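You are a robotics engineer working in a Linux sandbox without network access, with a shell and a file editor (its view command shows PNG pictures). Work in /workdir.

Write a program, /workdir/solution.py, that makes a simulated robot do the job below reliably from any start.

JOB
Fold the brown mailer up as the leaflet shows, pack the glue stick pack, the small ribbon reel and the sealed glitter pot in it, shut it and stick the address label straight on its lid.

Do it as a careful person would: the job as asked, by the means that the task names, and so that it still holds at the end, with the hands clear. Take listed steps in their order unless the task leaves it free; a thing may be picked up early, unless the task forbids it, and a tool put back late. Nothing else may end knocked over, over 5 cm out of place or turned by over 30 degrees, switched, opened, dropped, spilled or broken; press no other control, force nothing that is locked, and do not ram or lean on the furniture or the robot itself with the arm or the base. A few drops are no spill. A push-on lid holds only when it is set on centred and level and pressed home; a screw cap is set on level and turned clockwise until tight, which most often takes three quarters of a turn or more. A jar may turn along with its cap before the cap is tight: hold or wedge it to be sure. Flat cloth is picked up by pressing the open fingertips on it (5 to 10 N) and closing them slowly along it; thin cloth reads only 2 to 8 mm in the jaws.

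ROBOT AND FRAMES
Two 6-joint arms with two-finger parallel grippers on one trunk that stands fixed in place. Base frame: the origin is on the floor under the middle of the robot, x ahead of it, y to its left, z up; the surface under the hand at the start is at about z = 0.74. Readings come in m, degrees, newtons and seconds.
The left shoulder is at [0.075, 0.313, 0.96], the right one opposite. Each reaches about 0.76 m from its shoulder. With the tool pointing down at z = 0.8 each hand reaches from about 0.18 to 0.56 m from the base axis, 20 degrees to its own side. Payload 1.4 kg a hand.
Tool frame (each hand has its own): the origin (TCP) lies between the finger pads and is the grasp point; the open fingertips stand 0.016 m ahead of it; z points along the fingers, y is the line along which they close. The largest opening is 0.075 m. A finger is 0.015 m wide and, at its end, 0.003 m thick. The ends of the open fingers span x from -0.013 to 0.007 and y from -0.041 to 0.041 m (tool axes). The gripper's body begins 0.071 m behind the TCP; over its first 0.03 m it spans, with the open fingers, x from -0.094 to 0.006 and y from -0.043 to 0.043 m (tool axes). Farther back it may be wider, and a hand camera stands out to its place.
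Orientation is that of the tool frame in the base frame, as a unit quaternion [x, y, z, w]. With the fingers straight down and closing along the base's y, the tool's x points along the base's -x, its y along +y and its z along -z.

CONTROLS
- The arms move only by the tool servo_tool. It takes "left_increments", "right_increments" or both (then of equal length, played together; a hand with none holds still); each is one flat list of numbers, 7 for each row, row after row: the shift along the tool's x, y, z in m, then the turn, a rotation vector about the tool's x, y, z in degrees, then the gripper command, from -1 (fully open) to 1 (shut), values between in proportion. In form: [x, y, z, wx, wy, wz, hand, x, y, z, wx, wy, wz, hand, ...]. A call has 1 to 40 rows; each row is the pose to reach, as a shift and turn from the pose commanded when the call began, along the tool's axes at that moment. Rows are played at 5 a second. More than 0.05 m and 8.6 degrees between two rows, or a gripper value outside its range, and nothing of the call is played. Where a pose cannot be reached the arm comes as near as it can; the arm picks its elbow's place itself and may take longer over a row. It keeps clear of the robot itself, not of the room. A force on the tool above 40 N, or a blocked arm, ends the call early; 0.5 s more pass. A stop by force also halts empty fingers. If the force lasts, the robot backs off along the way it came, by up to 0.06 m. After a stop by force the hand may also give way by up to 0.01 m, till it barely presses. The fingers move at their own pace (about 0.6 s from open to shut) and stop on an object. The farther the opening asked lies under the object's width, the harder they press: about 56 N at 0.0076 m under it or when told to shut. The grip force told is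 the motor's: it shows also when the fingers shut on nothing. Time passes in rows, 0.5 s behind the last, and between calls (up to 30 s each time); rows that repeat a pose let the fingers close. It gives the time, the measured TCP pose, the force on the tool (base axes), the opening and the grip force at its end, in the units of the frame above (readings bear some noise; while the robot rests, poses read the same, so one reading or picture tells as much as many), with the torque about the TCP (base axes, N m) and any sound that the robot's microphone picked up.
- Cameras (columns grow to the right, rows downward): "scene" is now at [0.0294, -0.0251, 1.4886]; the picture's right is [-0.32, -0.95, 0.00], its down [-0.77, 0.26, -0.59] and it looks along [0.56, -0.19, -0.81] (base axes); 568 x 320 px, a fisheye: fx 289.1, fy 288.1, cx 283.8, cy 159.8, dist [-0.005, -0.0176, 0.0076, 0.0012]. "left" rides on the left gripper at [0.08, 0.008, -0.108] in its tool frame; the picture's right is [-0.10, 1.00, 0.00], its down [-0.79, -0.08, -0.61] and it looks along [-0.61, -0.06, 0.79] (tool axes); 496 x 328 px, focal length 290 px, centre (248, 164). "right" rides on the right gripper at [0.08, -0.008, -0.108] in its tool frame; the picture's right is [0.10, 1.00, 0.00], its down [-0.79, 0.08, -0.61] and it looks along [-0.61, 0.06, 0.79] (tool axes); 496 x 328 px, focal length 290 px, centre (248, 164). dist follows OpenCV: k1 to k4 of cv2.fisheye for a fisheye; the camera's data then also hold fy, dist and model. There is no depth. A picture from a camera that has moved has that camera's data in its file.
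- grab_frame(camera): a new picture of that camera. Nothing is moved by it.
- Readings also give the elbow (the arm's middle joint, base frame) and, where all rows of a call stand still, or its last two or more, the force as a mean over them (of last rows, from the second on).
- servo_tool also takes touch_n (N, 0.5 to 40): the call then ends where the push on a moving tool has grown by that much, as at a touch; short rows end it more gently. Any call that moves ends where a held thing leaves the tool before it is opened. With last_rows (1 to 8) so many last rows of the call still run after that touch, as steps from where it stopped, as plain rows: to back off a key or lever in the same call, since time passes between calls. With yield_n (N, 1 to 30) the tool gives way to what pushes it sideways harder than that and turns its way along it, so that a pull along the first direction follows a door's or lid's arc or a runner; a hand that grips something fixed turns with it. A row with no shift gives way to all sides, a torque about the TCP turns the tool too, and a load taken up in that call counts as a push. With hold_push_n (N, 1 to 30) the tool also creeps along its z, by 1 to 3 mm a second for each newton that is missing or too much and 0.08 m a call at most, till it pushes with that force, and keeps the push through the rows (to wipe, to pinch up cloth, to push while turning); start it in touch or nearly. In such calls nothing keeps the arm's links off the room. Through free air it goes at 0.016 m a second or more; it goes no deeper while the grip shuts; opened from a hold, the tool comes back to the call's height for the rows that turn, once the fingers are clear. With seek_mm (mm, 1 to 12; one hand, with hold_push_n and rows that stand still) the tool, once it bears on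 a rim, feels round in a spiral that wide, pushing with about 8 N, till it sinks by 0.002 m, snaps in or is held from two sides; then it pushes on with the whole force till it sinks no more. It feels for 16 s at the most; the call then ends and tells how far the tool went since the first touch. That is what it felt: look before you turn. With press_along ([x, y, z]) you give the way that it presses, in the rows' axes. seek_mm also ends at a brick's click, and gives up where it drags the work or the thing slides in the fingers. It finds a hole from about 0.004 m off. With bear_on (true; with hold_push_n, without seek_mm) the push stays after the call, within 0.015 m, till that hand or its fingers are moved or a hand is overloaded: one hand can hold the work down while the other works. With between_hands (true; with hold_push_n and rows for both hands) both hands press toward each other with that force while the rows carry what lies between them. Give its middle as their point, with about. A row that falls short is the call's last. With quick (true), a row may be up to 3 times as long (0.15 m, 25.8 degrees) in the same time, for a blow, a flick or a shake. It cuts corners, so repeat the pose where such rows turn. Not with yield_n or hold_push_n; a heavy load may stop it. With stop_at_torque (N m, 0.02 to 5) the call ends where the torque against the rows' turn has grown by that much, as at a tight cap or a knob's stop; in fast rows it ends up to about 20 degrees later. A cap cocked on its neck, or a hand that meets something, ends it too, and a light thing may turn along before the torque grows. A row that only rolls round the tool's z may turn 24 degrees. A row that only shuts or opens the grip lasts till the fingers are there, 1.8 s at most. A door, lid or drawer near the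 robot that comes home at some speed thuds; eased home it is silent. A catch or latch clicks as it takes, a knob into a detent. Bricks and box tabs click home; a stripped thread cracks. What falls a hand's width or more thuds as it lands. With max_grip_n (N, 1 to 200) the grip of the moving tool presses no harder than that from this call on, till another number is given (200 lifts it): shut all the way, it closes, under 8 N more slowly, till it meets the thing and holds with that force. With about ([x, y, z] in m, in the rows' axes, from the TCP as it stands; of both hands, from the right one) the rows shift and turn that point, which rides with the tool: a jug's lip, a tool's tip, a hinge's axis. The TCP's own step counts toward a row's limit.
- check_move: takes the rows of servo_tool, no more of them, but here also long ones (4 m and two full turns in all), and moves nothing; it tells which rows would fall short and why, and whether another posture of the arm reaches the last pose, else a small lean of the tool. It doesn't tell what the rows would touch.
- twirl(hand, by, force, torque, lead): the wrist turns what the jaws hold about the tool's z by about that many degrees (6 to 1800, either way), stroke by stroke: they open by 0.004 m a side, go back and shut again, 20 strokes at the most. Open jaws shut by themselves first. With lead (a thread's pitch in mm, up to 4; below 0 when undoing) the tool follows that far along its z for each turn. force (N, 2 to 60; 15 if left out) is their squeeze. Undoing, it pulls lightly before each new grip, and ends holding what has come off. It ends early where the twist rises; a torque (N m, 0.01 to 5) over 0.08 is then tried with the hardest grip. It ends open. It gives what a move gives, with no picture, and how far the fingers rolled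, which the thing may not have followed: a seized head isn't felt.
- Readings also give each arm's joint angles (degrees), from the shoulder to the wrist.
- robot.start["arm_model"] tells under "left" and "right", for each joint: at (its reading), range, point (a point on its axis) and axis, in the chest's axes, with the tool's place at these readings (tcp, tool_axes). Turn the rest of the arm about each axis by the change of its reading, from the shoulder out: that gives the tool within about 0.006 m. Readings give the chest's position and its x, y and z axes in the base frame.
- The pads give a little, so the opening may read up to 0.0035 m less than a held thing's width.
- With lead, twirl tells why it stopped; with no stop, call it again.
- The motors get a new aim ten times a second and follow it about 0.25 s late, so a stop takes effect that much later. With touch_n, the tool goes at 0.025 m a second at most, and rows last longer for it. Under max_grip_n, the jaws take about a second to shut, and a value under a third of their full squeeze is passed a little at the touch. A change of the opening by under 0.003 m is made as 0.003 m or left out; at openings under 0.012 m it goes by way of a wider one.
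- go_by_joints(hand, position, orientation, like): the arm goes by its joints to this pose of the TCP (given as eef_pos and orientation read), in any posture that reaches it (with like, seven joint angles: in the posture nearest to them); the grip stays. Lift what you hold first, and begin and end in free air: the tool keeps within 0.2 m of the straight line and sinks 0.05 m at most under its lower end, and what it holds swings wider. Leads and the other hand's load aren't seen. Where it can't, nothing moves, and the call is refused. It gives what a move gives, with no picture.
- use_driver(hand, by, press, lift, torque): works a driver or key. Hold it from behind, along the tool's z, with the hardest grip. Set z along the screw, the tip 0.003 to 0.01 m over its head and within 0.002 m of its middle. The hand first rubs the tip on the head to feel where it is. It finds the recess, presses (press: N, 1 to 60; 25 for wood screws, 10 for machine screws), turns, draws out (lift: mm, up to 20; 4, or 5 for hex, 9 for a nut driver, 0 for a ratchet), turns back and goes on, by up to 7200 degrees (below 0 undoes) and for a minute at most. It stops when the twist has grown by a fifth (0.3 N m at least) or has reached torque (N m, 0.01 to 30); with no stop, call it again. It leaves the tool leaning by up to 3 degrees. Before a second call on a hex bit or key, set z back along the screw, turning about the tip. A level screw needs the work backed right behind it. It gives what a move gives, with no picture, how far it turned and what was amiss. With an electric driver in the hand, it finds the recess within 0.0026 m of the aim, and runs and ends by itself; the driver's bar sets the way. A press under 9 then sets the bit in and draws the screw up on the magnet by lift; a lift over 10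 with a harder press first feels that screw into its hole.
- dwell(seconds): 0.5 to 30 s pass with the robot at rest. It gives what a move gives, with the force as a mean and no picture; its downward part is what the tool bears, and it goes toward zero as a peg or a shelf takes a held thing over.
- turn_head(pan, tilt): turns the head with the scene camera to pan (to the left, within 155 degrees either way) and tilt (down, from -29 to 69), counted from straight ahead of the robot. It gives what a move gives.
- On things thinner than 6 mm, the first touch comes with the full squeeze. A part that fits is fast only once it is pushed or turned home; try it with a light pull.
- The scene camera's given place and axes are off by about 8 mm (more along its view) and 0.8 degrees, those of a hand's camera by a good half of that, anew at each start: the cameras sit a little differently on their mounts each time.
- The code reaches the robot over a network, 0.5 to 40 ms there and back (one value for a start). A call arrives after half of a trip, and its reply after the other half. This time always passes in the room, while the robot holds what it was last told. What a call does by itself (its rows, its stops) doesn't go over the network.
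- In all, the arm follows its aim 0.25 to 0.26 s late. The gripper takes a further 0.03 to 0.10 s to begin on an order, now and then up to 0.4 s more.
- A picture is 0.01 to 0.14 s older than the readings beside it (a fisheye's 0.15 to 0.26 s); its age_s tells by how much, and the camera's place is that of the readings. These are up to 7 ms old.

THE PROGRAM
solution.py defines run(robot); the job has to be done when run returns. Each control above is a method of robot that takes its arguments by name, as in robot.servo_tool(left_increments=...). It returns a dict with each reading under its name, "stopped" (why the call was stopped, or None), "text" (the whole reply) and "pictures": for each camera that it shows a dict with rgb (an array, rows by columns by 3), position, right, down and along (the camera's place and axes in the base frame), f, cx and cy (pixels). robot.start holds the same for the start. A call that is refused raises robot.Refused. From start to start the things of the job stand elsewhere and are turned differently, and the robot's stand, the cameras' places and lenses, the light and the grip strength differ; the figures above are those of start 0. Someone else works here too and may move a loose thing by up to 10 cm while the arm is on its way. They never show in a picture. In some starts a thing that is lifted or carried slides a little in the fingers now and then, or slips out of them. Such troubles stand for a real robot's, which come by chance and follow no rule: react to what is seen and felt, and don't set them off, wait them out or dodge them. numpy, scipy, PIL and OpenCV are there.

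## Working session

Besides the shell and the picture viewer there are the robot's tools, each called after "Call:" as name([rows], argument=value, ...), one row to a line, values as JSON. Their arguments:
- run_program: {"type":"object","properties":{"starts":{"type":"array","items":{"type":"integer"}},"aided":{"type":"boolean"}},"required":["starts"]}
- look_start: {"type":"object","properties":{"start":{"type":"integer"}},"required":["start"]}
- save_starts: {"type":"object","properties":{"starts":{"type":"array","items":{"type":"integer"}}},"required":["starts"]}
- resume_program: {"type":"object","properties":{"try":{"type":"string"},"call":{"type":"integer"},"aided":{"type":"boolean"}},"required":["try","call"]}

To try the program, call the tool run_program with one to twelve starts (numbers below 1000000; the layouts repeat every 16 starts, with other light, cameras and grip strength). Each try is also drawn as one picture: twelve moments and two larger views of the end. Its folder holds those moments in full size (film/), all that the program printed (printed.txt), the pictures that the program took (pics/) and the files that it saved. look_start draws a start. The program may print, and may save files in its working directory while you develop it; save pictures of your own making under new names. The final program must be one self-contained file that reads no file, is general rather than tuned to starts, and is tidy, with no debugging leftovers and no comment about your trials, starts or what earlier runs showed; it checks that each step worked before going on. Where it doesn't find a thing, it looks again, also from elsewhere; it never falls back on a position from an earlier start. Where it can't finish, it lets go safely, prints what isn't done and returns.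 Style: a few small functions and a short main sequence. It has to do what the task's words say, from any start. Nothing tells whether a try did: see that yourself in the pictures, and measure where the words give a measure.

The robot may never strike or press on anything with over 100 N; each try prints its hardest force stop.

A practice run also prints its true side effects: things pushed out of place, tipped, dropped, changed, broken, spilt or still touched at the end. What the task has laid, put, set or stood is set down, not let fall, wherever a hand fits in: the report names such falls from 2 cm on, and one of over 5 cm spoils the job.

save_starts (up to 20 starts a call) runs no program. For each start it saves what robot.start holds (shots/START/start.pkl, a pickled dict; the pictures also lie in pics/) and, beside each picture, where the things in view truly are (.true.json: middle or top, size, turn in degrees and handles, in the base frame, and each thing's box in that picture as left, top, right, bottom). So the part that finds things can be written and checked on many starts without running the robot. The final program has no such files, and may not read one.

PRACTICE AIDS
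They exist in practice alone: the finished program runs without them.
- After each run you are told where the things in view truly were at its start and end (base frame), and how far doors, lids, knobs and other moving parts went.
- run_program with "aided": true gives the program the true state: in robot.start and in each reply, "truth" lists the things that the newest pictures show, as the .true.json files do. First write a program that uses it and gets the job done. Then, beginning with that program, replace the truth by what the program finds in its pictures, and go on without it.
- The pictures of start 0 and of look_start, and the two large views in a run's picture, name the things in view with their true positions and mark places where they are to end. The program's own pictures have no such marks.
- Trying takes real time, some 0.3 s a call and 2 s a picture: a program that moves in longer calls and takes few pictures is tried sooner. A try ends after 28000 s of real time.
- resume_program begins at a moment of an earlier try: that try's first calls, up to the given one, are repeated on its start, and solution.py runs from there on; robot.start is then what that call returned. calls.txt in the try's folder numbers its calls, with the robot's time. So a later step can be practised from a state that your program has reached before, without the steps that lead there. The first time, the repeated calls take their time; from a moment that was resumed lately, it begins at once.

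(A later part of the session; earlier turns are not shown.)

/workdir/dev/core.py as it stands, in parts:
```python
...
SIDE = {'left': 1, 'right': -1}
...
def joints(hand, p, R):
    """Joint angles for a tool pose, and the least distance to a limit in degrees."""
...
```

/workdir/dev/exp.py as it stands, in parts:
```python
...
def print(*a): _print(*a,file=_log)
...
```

```bash
cd /workdir && cat dev/hand.py dev/plan.py dev/vis0.py dev/e16.py dev/e18.py dev/e20.py dev/mont.py
```

```text
def hand_spheres(hand, opening):
    """Spheres (x, y, z, radius) in the tool frame that fill the gripper, its camera and its motor."""
    finger = [(0.003, 0.0015, 0.0145, 0.0015), (-0.008, 0.0015, 0.0145, 0.0015), (0.002, 0.003, 0.004, 0.003), (-0.017, 0.003, 0.004, 0.003),
              (0, 0.005, -0.009, 0.005), (-0.014, 0.005, -0.009, 0.005), (-0.027, 0.005, -0.009, 0.005), (-0.003, 0.008, -0.025, 0.008), (-0.02, 0.008, -0.025, 0.008),
              (-0.037, 0.008, -0.025, 0.008), (-0.008, 0.013, -0.048, 0.013), (-0.033, 0.013, -0.048, 0.013), (-0.058, 0.013, -0.048, 0.013),
              (-0.008, 0.016, -0.064, 0.013), (-0.04, 0.016, -0.064, 0.013), (-0.072, 0.016, -0.064, 0.013)]
    rest = [(x, y, -0.086, 0.016) for x in (-0.008, -0.032, -0.056, -0.08) for y in (-0.029, 0, 0.029)]
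    rest += [(-0.044, 0, z, 0.033) for z in (-0.115, -0.14, -0.166)] + [(x, 0, -0.135, 0.01) for x in (0, 0.02, 0.04, 0.06)]
    rest += [(0.088, 0.008 * SIDE[hand], -0.125, 0.024)]
    return np.array([(x, s * (y + opening / 2), z, r) for s in (-1, 1) for x, y, z, r in finger] + rest)

def arm_spheres(hand, p, R, opening):
    """The same in the base frame, with the wrist and the forearm."""
    S = hand_spheres(hand, opening)
    S[:, :3] = p + S[:, :3] @ R.T
    q = joints(hand, p, R)[0]
    if q is None:
        return S
    out = turn(Z, -SIDE[hand] * q[0])
    upper = turn(Y, q[1]); fore = turn(Y, q[1] + q[2] - 90)
    elbow = [0.06, 0.3 * SIDE[hand], 0.96] + out @ (0.02 * X + upper @ (0.264 * Z))
    wrist = elbow + out @ fore @ [0.245, 0, 0.06]
    j5 = p + R @ [-0.044, 0, -0.1663]
    links = [(*(wrist + (j5 - wrist) * t), 0.036) for t in (0, 0.5)] + [(*(wrist - out @ fore @ X * d), 0.033) for d in (0.04, 0.08, 0.13, 0.18)]
    return np.vstack([S, links])

def gap(A, B):
    return np.min(np.linalg.norm(A[:, None, :3] - B[:, :3], axis=2) - A[:, 3:] - B[:, 3])
for f in ('core','hand','box','cam','plot'): exec(open(f'/workdir/dev/{f}.py').read())
import itertools
np.set_printoptions(precision=3,suppress=True,linewidth=200)
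def sind(a): return np.sin(np.radians(a))
def cosd(a): return np.cos(np.radians(a))
def tip(q,R): return np.asarray(q)-0.016*R[:,2]
def _grid(poly):
    lo,hi=poly.min(0),poly.max(0); G=np.array([(u,v) for u in np.arange(lo[0],hi[0],0.006) for v in np.arange(lo[1],hi[1],0.006)])
    c=poly[:,:2].astype(np.float32); G=G[[cv2.pointPolygonTest(c,(float(u),float(v)),False)>=0 for u,v in G]]
    E=np.vstack([np.linspace(a,b,int(np.linalg.norm(a-b)/0.004)+2) for a,b in zip(poly,np.roll(poly,1,0))])
    return np.vstack([np.c_[G,np.full(len(G),0.0015)],E])
GRID={n:_grid(v[3]) for n,v in PANELS.items()}
def gaps(h,p,R,opening,placed=None,other=None,skip=()):
    S=arm_spheres(h,p,R,opening); g={'joint':joints(h,p,R)[1]}
    g['stand']=1000*np.min(np.hypot(np.maximum(S[:,0]-0.15,0),np.maximum(S[:,2]-0.85,0))-S[:,3])-15
    body=np.r_[6:16,22:len(S)]
    g['table']=1000*np.min(S[body,2]-S[body,3]-TABLE)
    if other is not None:
        g['hands']=1000*gap(S,other)-10
        if len(S)>52 and len(other)>52: g['wrists']=1000*min(gap(S[52:],other),gap(S,other[52:]),gap(S[46:47],other[46:47])-0.03)-60
    for n,(Q,t) in (placed or {}).items():
        if n in skip: continue
        P=GRID[n]@Q.T+t; g[n]=1000*(np.min(np.linalg.norm(S[:,None,:3]-P,axis=2)-S[:,3:])-0.0015)
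    return g
def worst(gs,k=4):
    m={}
    for g in gs:
        for n,v in g.items(): m[n]=min(m.get(n,1e9),v)
    return sorted(((round(float(v)),n) for n,v in m.items()))[:k]
def tool(B,lu,lv,az):
    """tool leaning toward +u by lu and +v by lv degrees; camera toward az (deg from u, ccw)"""
    return B@frame(-np.array([np.tan(np.radians(lu)),np.tan(np.radians(lv)),1]),[cosd(az),sind(az),0])
def draw(placed,spheres,views=((-60,25),(0,0),(-90,0),(-90,89)),c=(0.38,0,0.84),sc=900):
    out=[]
    for az,el in views:
        f=-np.array([cosd(el)*sind(az),cosd(el)*cosd(az),sind(el)]); r=unit(np.cross(f,Z)); d=np.cross(f,r); im=np.full((400,420,3),255,np.uint8)
        px=lambda P:(np.c_[(P-c)@r,(P-c)@d]*sc+[210,200]).astype(np.int32)
        for n,(Q,t) in placed.items(): cv2.polylines(im,[px(PANELS[n][3]@Q.T+t)],True,(20,90,160),1,cv2.LINE_AA)
        for S,col in zip(spheres,((200,0,0),(0,150,0),(0,0,200),(120,120,120))):
            for q,s in zip(px(S[:,:3]),S[:,3]): cv2.circle(im,tuple(int(v) for v in q),max(1,int(s*sc)),col,1,cv2.LINE_AA)
        out.append(im)
    return out
for f in ('core','hand','box','cam','plot'): exec(open(f'/workdir/dev/{f}.py').read())
import pickle,glob
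from scipy.ndimage import map_coordinates, gaussian_filter
from scipy.optimize import least_squares
np.set_printoptions(precision=1,suppress=True,linewidth=200)
def free_edges(step=0.005):
    P,T=[],[]
    for n,(parent,at,way,poly) in PANELS.items():
        area=cv2.contourArea((poly[:,:2]*1000).astype(np.float32),True)
        for a,b in zip(poly,np.roll(poly,-1,0)):
            L=np.linalg.norm(b-a); out=np.cross(unit(b-a),Z)*np.sign(area)
            for t in (np.arange(int(L/step)+1)+0.5)/(int(L/step)+1):
                p=a+(b-a)*t; q=p+out*0.005
                if not any(cv2.pointPolygonTest((v[3][:,:2]*1000).astype(np.float32),(float(q[0]*1000),float(q[1]*1000)),False)>=0 for v in PANELS.values()):
                    P.append(p+0.0015*Z); T.append(out)
    return np.array(P),np.array(T)
EP,EN=free_edges()
def moved(pic,x):
    R=Rot.from_rotvec(x[3:6],degrees=True).as_matrix(); q=dict(pic)
    q['position']=np.array(pic['position'])+x[:3]/1000
    for k in ('right','down','along'): q[k]=R@pic[k]
    return q
def brown(rgb):
    f=gaussian_filter(rgb.astype(float),(0.7,0.7,0)); return (f[...,0]-f[...,2]), f.mean(2)
def fit_cam(pic,o,B,x0=np.zeros(6),ranges=(30,20,12,6,4,3)):
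    S,Lm=brown(pic['rgb']); W=o+EP@B.T; N=EN@B.T; T=np.cross(Z,N); x=x0.copy()
    for r in ranges:
        c=moved(pic,x); p=project(c,W); t=project(c,W+0.001*T)-p; n=np.c_[t[:,1],-t[:,0]]; n/=np.linalg.norm(n,axis=1)[:,None]
        n*=np.sign(((project(c,W+0.001*N)-p)*n).sum(1))[:,None]
        d=np.arange(-r-2,r+2.01,0.5); q=p[:,None]+d[:,None]*n[:,None]
        s=map_coordinates(S,[q[...,1],q[...,0]],order=1,cval=np.nan); l=map_coordinates(Lm,[q[...,1],q[...,0]],order=1,cval=np.nan)
        g=np.nan_to_num((s[:,:-4]-s[:,4:])/(np.abs(s[:,:-4])+25))
        g2=np.nan_to_num(s[:,:-4]-s[:,4:])
        k=np.argmax(g2*(g>0.2),1); i=np.arange(len(k)); ok=(g[i,k]>0.2)&(k>0)&(k<g.shape[1]-1)
        hit=p+d[k+2][:,None]*n
        out=hit+5*n; ok&=map_coordinates(Lm,[out[:,1],out[:,0]],order=1)>60
        res=lambda x: np.r_[((project(moved(pic,x),W[ok])-hit[ok])*n[ok]).sum(1),x[:3]/30,x[3:]/8]
        sol=least_squares(res,x,loss='cauchy',f_scale=max(0.7,r/5)); x=sol.x
    e=sol.fun[:-6]; cov=np.linalg.inv(sol.jac.T@sol.jac)
    return x,int((abs(e)<1.5).sum()),int(ok.sum()),np.sqrt(np.diag(cov)),(np.where(ok)[0],e)
def overlay(pic,W):
    im=pic['rgb'][...,::-1].copy()
    for p in project(pic,W):
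        if abs(p).max()<2000: cv2.circle(im,(int(round(p[0])),int(round(p[1]))),1,(0,255,0),-1)
    return im
def run(robot):
    b=Bot(robot)
    robot.turn_head(pan=0,tilt=62); b.shot()
    o,B=b.box(); U,V=B[:,0],B[:,1]
    P=lambda u,v,w: o+B@[u,v,w]
    RB=tool(B,40,0,0); q=P(-0.035,0.088,0)
    RA=tool(B,0,-6,0)
    b.play({'right':[(tip(q+0.12*Z,RB),RB,1)],'left':[(tip(P(-0.035,-0.12,0.12),RA),RA,0)]},quiet=True)
    press(b,'right',q,RB,17)
    edge_lift(b,'left',P(-0.035,0.0515,0),V,0.156,RA,8,2,(10,20,30,40,50,60))
    b.wait(5)
    k=b.T['brown mailer back wall']['now']
    hinge=P(0,0.0515,0.0015)+0.103*(-cosd(k)*V+sind(k)*Z)
    def jaws(hinge,a,r=0.008,B=B):
        R=tool(B,0,0,0); R=turn(B[:,0],90-a)@R
        return tip(hinge-0.04*B[:,0]-r*R[:,2],R),R
    p,R=jaws(hinge,k+22)
    b.play({'left':[(p-0.07*R[:,2],R,-1),(p,R)]},tag='around'); b.shot('left')
    b.move('left',None,None,1,hold=2,tag='grip'); print(b.last['left_grip_width'])
    unpress(b,'right',q,RB); b.move('right',tip(P(0.17,0.1,0.15),RB),RB,quiet=True)
    hinge=P(0,-0.0515,0.0015)
    b.move('left',*jaws(hinge,k+22),tag='flat',step=0.015)
    B2=turn(Z,-100); hinge=np.array([0.30,0.03,0.7415])
    b.move('left',*jaws(hinge+0.002*Z,k+22,B=B2),tag='moved',step=0.02)
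    for a,back in ((70,48),(90,66),(105,80),(120,92)):
        b.move('left',*jaws(hinge-0.002*Z,a,B=B2),tag=f'f{a}')
        b.move('left',*jaws(hinge,back,B=B2),tag=f'b{back}')
        b.move('left',None,None,G(0.03),hold=2,tag='open')
        if a==120: b.wait(10)
        b.move('left',None,None,1,hold=2,quiet=True)
    b.shot()
    b.move('left',None,None,G(0.025),hold=2,tag='open')
    p,R=b.cmd['left']; b.move('left',p-0.07*R[:,2],R,tag='out'); b.shot('left'); b.shot('right')
def run(robot):
    b=Bot(robot)
    robot.turn_head(pan=0,tilt=62); b.shot()
    o,B=b.box(); U,V=B[:,0],B[:,1]
    P=lambda u,v,w: o+B@[u,v,w]
    RB=tool(B,-35,0,270); q=P(-0.06,0.0,0)
    R=tool(B,6,0,270); h='right'
    b.play({'left':[(tip(q+0.12*Z,RB),RB,1)],'right':[(tip(P(0.12,-0.071,0.12),R),R,0)]},quiet=True)
    press(b,'left',q,RB,25)
    hinge=P(0.085,-0.071,0.0)
    edge_lift(b,h,hinge,-U,0.044,R,7,2,(10,20,30,40,50,60),opening=0.075)
    name='brown mailer right front ear'
    f=U if True else 0
    f=R[:,1]*np.sign(R[:,1]@U)
    at=lambda q: tip(q,R)-0.0375*f
    def pos(a,r=0.028,off=0.0015):
        return hinge+0.0015*Z+r*(cosd(a)*U+sind(a)*Z)+off*(sind(a)*U-cosd(a)*Z)
    def go(a,F=2.5,**k):
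        b.move(h,*loaded(h,at(pos(a)),R,F*(-sind(a)*U+cosd(a)*Z)),step=0.01,**k)
    def bend(top,hold=0,F=2.5):
        a0=b.T[name]['now']
        L=0.044
        if a0<60:
            b.move(h,at(hinge+(L+0.012)*cosd(a0)*U+0.07*Z),R,quiet=True)
            b.move(h,at(hinge+(L+0.012)*cosd(a0)*U+max(0.003,L*sind(a0)-0.012)*Z),R,quiet=True)
            for a in np.arange(a0,75,12):
                b.move(h,*loaded(h,at(hinge+L*cosd(a)*U+max(0.003,L*sind(a)-0.012)*Z),R,-2*U),quiet=True)
        else:
            b.move(h,at(hinge+0.035*U+0.07*Z),R,quiet=True)
            b.move(h,at(hinge+0.035*U+0.028*Z),R,quiet=True)
        for a in np.arange(90,top,15): go(a,quiet=True)
        go(top,F,tag=f'bent{top} {hold}s')
        for k in range(int(np.ceil(hold/30))): robot.dwell(seconds=min(hold,30))
        for a in np.arange(top-15,80,-15): go(a,1,quiet=True)
        b.move(h,at(hinge+0.04*U+0.028*Z),R,quiet=True,step=0.015)
        b.wait(1,tag='free')
    for t in (0,5,10,30,60,120): bend(95,t)
    for t in (0,10,30): bend(120,t)
    for t in (0,10): bend(150,t)
    for t in (0,10): bend(172,t,5)
    b.wait(30); b.shot('right')

def run(robot):
    b=Bot(robot)
    robot.turn_head(pan=0,tilt=62)
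    park={h:(np.array([0.25,0.33*SIDE[h],0.95]),DOWN,0) for h in SIDE}
    b.play({h:[park[h]] for h in SIDE},quiet=True); b.shot(tag='flat')
    o,B=b.box(); rng=np.random.default_rng(1)
    for h in SIDE:
        n=0
        while n<14:
            q=o+B@[rng.uniform(-0.07,0.07),rng.uniform(-0.06,0.08),0]
            R=tool(np.eye(3),rng.uniform(-40,15),SIDE[h]*rng.uniform(-15,50),180+SIDE[h]*rng.uniform(-110,50))
            if min(joints(h,tip(q+w*Z,R),R)[1] for w in (-0.02,0.1))<8: continue
            S=arm_spheres(h,tip(q,R),R,0.0)
            if np.min(S[32:,2]-S[32:,3])<TABLE+0.02 or np.min(np.hypot(np.maximum(S[:,0]-0.15,0),np.maximum(S[:,2]-0.85,0))-S[:,3])<0.04: continue
            n+=1
            b.play({h:[(None,None,1),(tip(q+0.1*Z,R),R,1)]},quiet=True,hold=1); b.shot(h,'high')
            b.move(h,tip(q+0.02*Z,R),quiet=True); b.move(h,tip(q-0.012*Z,R),step=0.005,hold=1,tag='touch'); b.shot(h,'touch')
            if n%4==0:
                b.move(h,*loaded(h,tip(q,R),R,-20*Z),step=0.01,hold=1,tag='press'); b.shot(h,'press'); b.shot('scene','press')
                b.move(h,tip(q,R),R,quiet=True)
            b.move(h,tip(q+0.1*Z,R),R,quiet=True)
        b.play({h:[park[h]]},quiet=True)
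import sys,cv2,numpy as np,glob
# usage: mont.py run cols scale [patterns...]
run=sorted(glob.glob(f'/workdir/runs/{sys.argv[1]}*'))[-1]; cols=int(sys.argv[2]); sc=float(sys.argv[3])
fs=[]
for p in sys.argv[4:] or ['']: fs+=sorted(f for f in glob.glob(f'{run}/pics/*{p}*.png') if p or '/000_' not in f)
ims=[]
for f in fs:
    im=cv2.imread(f)
    if 'scene' in f: im=im[:,110:458] 
    else: im=im[::-1,::-1]
    im=np.clip(255*(im/255.)**0.7,0,255).astype(np.uint8)
    im=cv2.resize(im,None,fx=sc,fy=sc,interpolation=cv2.INTER_CUBIC)
    cv2.putText(im,f.split('/')[-1][:-4],(3,14),0,0.5,(0,255,255),1); ims.append(im)
H=max(i.shape[0] for i in ims)
rows=[np.hstack([np.pad(i,((0,H-i.shape[0]),(0,2),(0,0))) for i in ims[k:k+cols]]) for k in range(0,len(ims),cols)]
W=max(r.shape[1] for r in rows)
cv2.imwrite('/workdir/v/a.png',np.vstack([np.pad(r,((0,2),(0,W-r.shape[1]),(0,0))) for r in rows])); print(len(ims),[f.split('/')[-1][:-4] for f in fs])
```

View /workdir/start0/pics/000_scene.png

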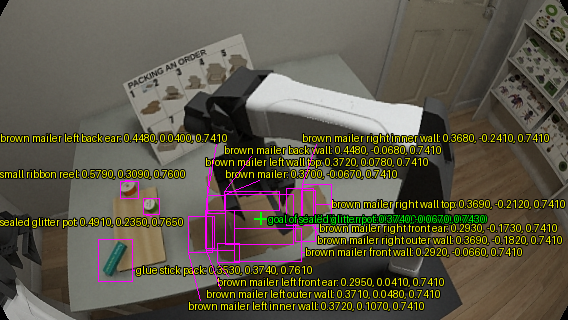

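```bash
cd /workdir && ls runs/0{16,17,18,19,20,21,22,23}*/pics | head -80; cat dev/cal4.py dev/cal2.py
```

```text
runs/016_start14/pics:
000_left.json
000_left.png
000_right.json
000_right.png
000_scene.json
000_scene.png
002_scene.json
002_scene.png
041_left.json
041_left.png

runs/017_start14/pics:
000_left.json
000_left.png
000_right.json
000_right.png
000_scene.json
000_scene.png
002_scene.json
002_scene.png
004_right.json
004_right.png
006_right.json
006_right.png
009_right.json
009_right.png
028_scene.json
028_scene.png
047_scene.json
047_scene.png

runs/018_start6/pics:
000_left.json
000_left.png
000_right.json
000_right.png
000_scene.json
000_scene.png
469_right.json
469_right.png
472_right.json
472_right.png
474_right.json
474_right.png
476_right.json
476_right.png
480_right.json
480_right.png

runs/019_start9/pics:
000_left.json
000_left.png
000_right.json
000_right.png
000_scene.json
000_scene.png
002_scene.json
002_scene.png
022_scene.json
022_scene.png
023_left.json
023_left.png
025_left.json
025_left.png
052_scene.json
052_scene.png
055_left.json
055_left.png
056_right.json
056_right.png

runs/020_start9/pics:
000_left.json
000_left.png
000_right.json
000_right.png
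000_scene.json
000_scene.png
002_scene.json
exec(open('/workdir/dev/vis0.py').read())
S=pickle.load(open(glob.glob('runs/024*/shots.pkl')[0],'rb')); C=pickle.load(open('dev/cal24.pkl','rb'))
EP0=EP.copy(); key=np.round(np.c_[abs(EP[:,0]),EP[:,1]]*1000,1); _,grp=np.unique(key,axis=0,return_inverse=True); off=np.zeros(grp.max()+1)
D=[c for c in C if c['n']>80 and c['tag']=='high']
for it in range(5):
    acc=[[] for _ in off]
    for c in D:
        s=S[c['i']]; m=s['truth']['brown mailer']; o=np.r_[m['centre'][:2],0.74]; B=turn(Z,m['yaw'])
        c['x'],n,N,sd,(idx,e)=fit_cam(s['pic'],o,B,c['x'],(6,5))
        pic=moved(s['pic'],c['x']); W=o+EP[idx]@B.T; Nw=EN[idx]@B.T; p=project(pic,W); t=project(pic,W+0.001*np.cross(Z,Nw))-p; nn=np.c_[t[:,1],-t[:,0]]/np.linalg.norm(t,axis=1)[:,None]
        k=abs(((project(pic,W+0.001*Nw)-p)*nn).sum(1))
        for i,ee,kk in zip(idx,e,k):
            if kk>0.6: acc[grp[i]].append(-ee/kk)
    off+=[np.median(a) if len(a)>3 else 0 for a in acc]
    EP=EP0+EN*off[grp][:,None]/1000
o=''
for g in np.unique(grp):
    i=np.where((grp==g)&(EP0[:,0]>=0))[0]
    if len(i) and len(acc[g])>3: i=i[0]; o+=f"({EP[i,0]*1000:.1f},{EP[i,1]*1000:.1f}) "
print(o)
exec(open('/workdir/dev/vis0.py').read())
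C=pickle.load(open('dev/cal24.pkl','rb'))
def chain(hand,q):
    s=SIDE[hand]
    links=[([0.06,0.3*s,0.96],-s*Z,0),([0.02,0,0],Y,0),([0,0,0.264],Y,90),([0.245,0,0.06],Y,90),([0,0,-0.074],s*X,90),([0,0,0],s*Z,0)]
    p,R,A,P=np.zeros(3),np.eye(3),[],[]
    for (off,ax,z),a in zip(links,q):
        p=p+R@off; A.append(R@ax); P.append(p); R=R@turn(ax,a-z)
    return np.array(A),np.array(P),R
def grav(hand,q):
    A,P,R=chain(hand,q)
    ms=[(1,1.2,(P[1]+P[2])/2),(2,0.9,(P[2]+P[3])/2),(3,0.45,(P[3]+P[4])/2),(5,1.0,P[4]+R@[-0.005,0,-0.05])]
    return np.array([sum(A[j]@np.cross(c-P[j],-9.81*m*Z) for k,m,c in ms if k>=j) for j in range(6)])
for h in SIDE:
    D=[c for c in C if c['h']==h and c['n']>60 and c['i'] not in (63,45,46)]
    rows=[]
    for c in D:
        r=c['read']; p=np.array(r[h+'_eef_pos']); R=Rot.from_quat(r[h+'_orientation']).as_matrix(); q=joints(h,p,R)[0]
        A,P,_=chain(h,q); cam=np.array(c['pic']['position']); F=np.array(r[h+'_contact_force']) if c['tag']!='high' else np.zeros(3)
        J=np.array([[*(np.cross(a,cam-o)*1000*np.pi/180),*a] for a,o in zip(A,P)]).T
        ext=np.array([a@np.cross(p+0.016*R[:,2]-o,F) for a,o in zip(A,P)]); g=grav(h,q)
        M=np.zeros((6,6)); M[:3,:3]=R; M[3:,3:]=R
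        Bs=np.eye(6); Bs[:3,3:]=np.array([np.cross(e,cam-P[0])*1000*np.pi/180 for e in np.eye(3)]).T
        rows.append(dict(off=J,sag=J*(g+ext),mount=M,base=Bs,back=J*np.tanh((g+ext)/0.1),scale=J*np.radians(q-[30,40,90,30,80,0]),y=c['x'],w=1/np.hypot(c['sd'],[.7,.7,.5,.1,.1,.3]),tipv=p+0.016*R[:,2]-cam,tag=c['tag']))
    pri=dict(off=[3]*6,sag=[.01,.3,.3,1,1,.5],mount=[4,4,4,.5,.5,.5],base=[4,4,4,.5,.5,.5],back=[.5]*6,scale=[1.]*6)
    for use in (['off','mount'],['off','mount','sag'],['off','mount','sag','base'],['off','mount','sag','back'],['off','mount','sag','scale'],['off','mount','sag','back','base','scale']):
        A=np.vstack([np.hstack([r[k] for k in use])*r['w'][:,None] for r in rows]); y=np.concatenate([r['y']*r['w'] for r in rows]); pr=np.concatenate([pri[k] for k in use])
        x=least_squares(lambda x:np.r_[A@x-y,x/pr],np.zeros(len(pr)),loss='soft_l1').x
        E=np.array([r['y']-np.hstack([r[k] for k in use])@x for r in rows]); tipE=np.array([e[:3]+np.cross(np.radians(e[3:]),r['tipv'])*1000 for e,r in zip(E,rows)])
        hi=np.array([r['tag']=='high' for r in rows])
        print(h,use,'rms',np.sqrt((E[hi]**2).mean(0)),'tip',np.sqrt((tipE[hi]**2).mean(0)),np.sqrt((tipE[~hi]**2).mean(0)))
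        with np.printoptions(precision=2): print('    ',{k:x[6*i:6*i+6] for i,k in enumerate(use)})
```

```bash
cd /workdir && python3 - <<'E'
import cv2,numpy as np,glob
fs=['runs/019_start9/pics/052_scene.png','runs/019_start9/pics/055_left.png','runs/019_start9/pics/056_right.png']+sorted(glob.glob('runs/020*/pics/*[1-9]_*.png'))[-3:]+sorted(glob.glob('runs/021*/pics/*.png'))[-1:]+['runs/016_start14/pics/041_left.png','runs/017_start14/pics/047_scene.png']
print(fs)
ims=[]
for f in fs:
    im=cv2.imread(f); im=np.clip(255*(im/255.)**0.7,0,255).astype(np.uint8)
    if 'scene' in f: im=im[:,36:532]; im=np.pad(im,((0,8),(0,0),(0,0)))
    ims.append(im)
while len(ims)%3: ims.append(0*ims[0])
cv2.imwrite('v/a.png',np.vstack([np.hstack(ims[i:i+3]) for i in range(0,len(ims),3)]))
E
```

```text
['runs/019_start9/pics/052_scene.png', 'runs/019_start9/pics/055_left.png', 'runs/019_start9/pics/056_right.png', 'runs/020_start9/pics/059_scene.png', 'runs/020_start9/pics/062_left.png', 'runs/020_start9/pics/063_right.png', 'runs/021_start14/pics/151_right.png', 'runs/016_start14/pics/041_left.png', 'runs/017_start14/pics/047_scene.png']
```

View /workdir/v/a.png

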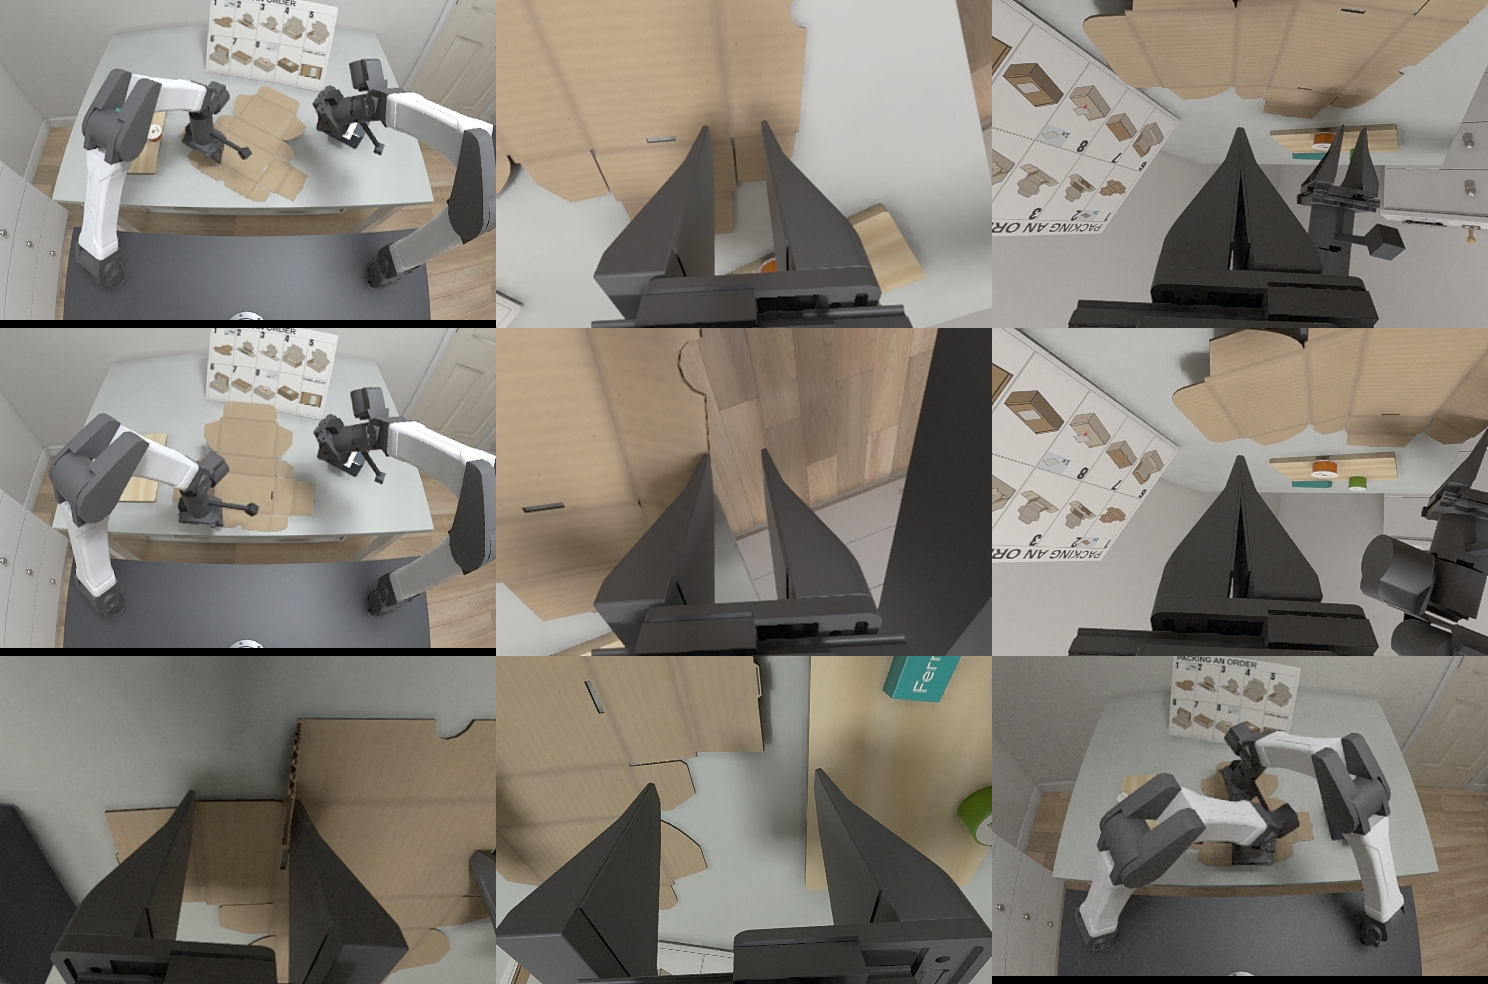

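```bash
cd /workdir && cat > dev/fric.py <<'E'
import pickle,glob,sys
exec(open('dev/core.py').read())
np.set_printoptions(precision=2,suppress=True,linewidth=200)
for run in sys.argv[1:]:
    H=pickle.load(open(glob.glob(f'runs/{run}*/hist.pkl')[0],'rb'))
    for h in SIDE:
        prev=None; D=[]
        for e in H:
            r=e['read']; p=np.array(r[h+'_eef_pos']); R=Rot.from_quat(r[h+'_orientation']).as_matrix()
            q=joints(h,p,R)[0]; c=joints(h,*e['cmd'][h])[0]
            if c is None: continue
            if prev is not None and abs(c-prev).max()>0.01 and (p+0.016*R[:,2])[2]>0.77 and np.linalg.norm(r[h+'_contact_force'])<6: D.append((c-prev,q-c,p-e['cmd'][h][0]))
            prev=c
        if len(D)<5: continue
        d,e,pe=map(np.array,zip(*D))
        print(run,h,len(D),'pos err mean',pe.mean(0)*1000,'sd',pe.std(0)*1000)
        for j in range(6):
            up=e[d[:,j]>1,j]; dn=e[d[:,j]<-1,j]
            if len(up) and len(dn): print('  j',j+1,'up %.2f±%.2f (%d) dn %.2f±%.2f (%d)'%(up.mean(),up.std(),len(up),dn.mean(),dn.std(),len(dn)))
E
python3 dev/fric.py 024 022 023
```

```text
024 left 28 pos err mean [-1.77 -0.14 -0.6 ] sd [1.41 1.28 2.46]
  j 1 up 0.15±0.15 (5) dn 0.18±0.09 (7)
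  j 2 up -0.37±0.31 (8) dn -0.10±0.32 (20)
  j 3 up 0.04±0.38 (7) dn 0.59±0.61 (21)
  j 4 up -0.38±0.46 (19) dn 0.11±0.44 (9)
  j 5 up -0.03±0.21 (8) dn 0.32±0.12 (7)
  j 6 up -0.11±0.20 (8) dn 0.23±0.22 (6)
024 right 29 pos err mean [-2.2  -2.03 -5.44] sd [2.32 3.13 6.96]
  j 1 up 0.01±0.13 (7) dn 0.33±0.86 (7)
  j 2 up 0.59±1.20 (6) dn 1.08±0.99 (22)
  j 3 up -0.42±0.93 (7) dn -0.59±1.19 (20)
  j 4 up 1.39±1.60 (22) dn 0.95±1.50 (7)
  j 5 up 0.24±0.88 (8) dn 0.45±0.48 (7)
  j 6 up 0.25±1.23 (6) dn 0.23±0.20 (9)
022 right 83 pos err mean [-0.59 -3.17 -1.13] sd [0.95 4.04 1.51]
  j 1 up -0.30±0.14 (16) dn 0.11±0.07 (10)
  j 2 up -0.21±0.17 (31) dn 0.29±0.16 (25)
  j 3 up -0.07±0.22 (30) dn 0.46±0.22 (36)
  j 4 up -0.21±0.40 (20) dn 0.02±0.16 (12)
  j 5 up -0.20±0.15 (5) dn 0.62±0.19 (11)
  j 6 up -0.29±0.22 (16) dn 0.11±0.19 (10)
023 left 5 pos err mean [-0.95 -0.03 -0.9 ] sd [0.91 1.01 1.35]
  j 2 up -0.46±0.00 (1) dn 0.21±0.12 (4)
  j 4 up 0.11±0.18 (4) dn 0.40±0.00 (1)
023 right 8 pos err mean [ 1.33 -6.06 -3.35] sd [4.54 7.19 2.48]
  j 1 up -0.64±0.60 (2) dn 0.13±0.00 (1)
  j 2 up -1.49±0.84 (2) dn 0.23±0.26 (5)
  j 6 up -0.62±0.47 (2) dn 0.06±0.00 (1)
```

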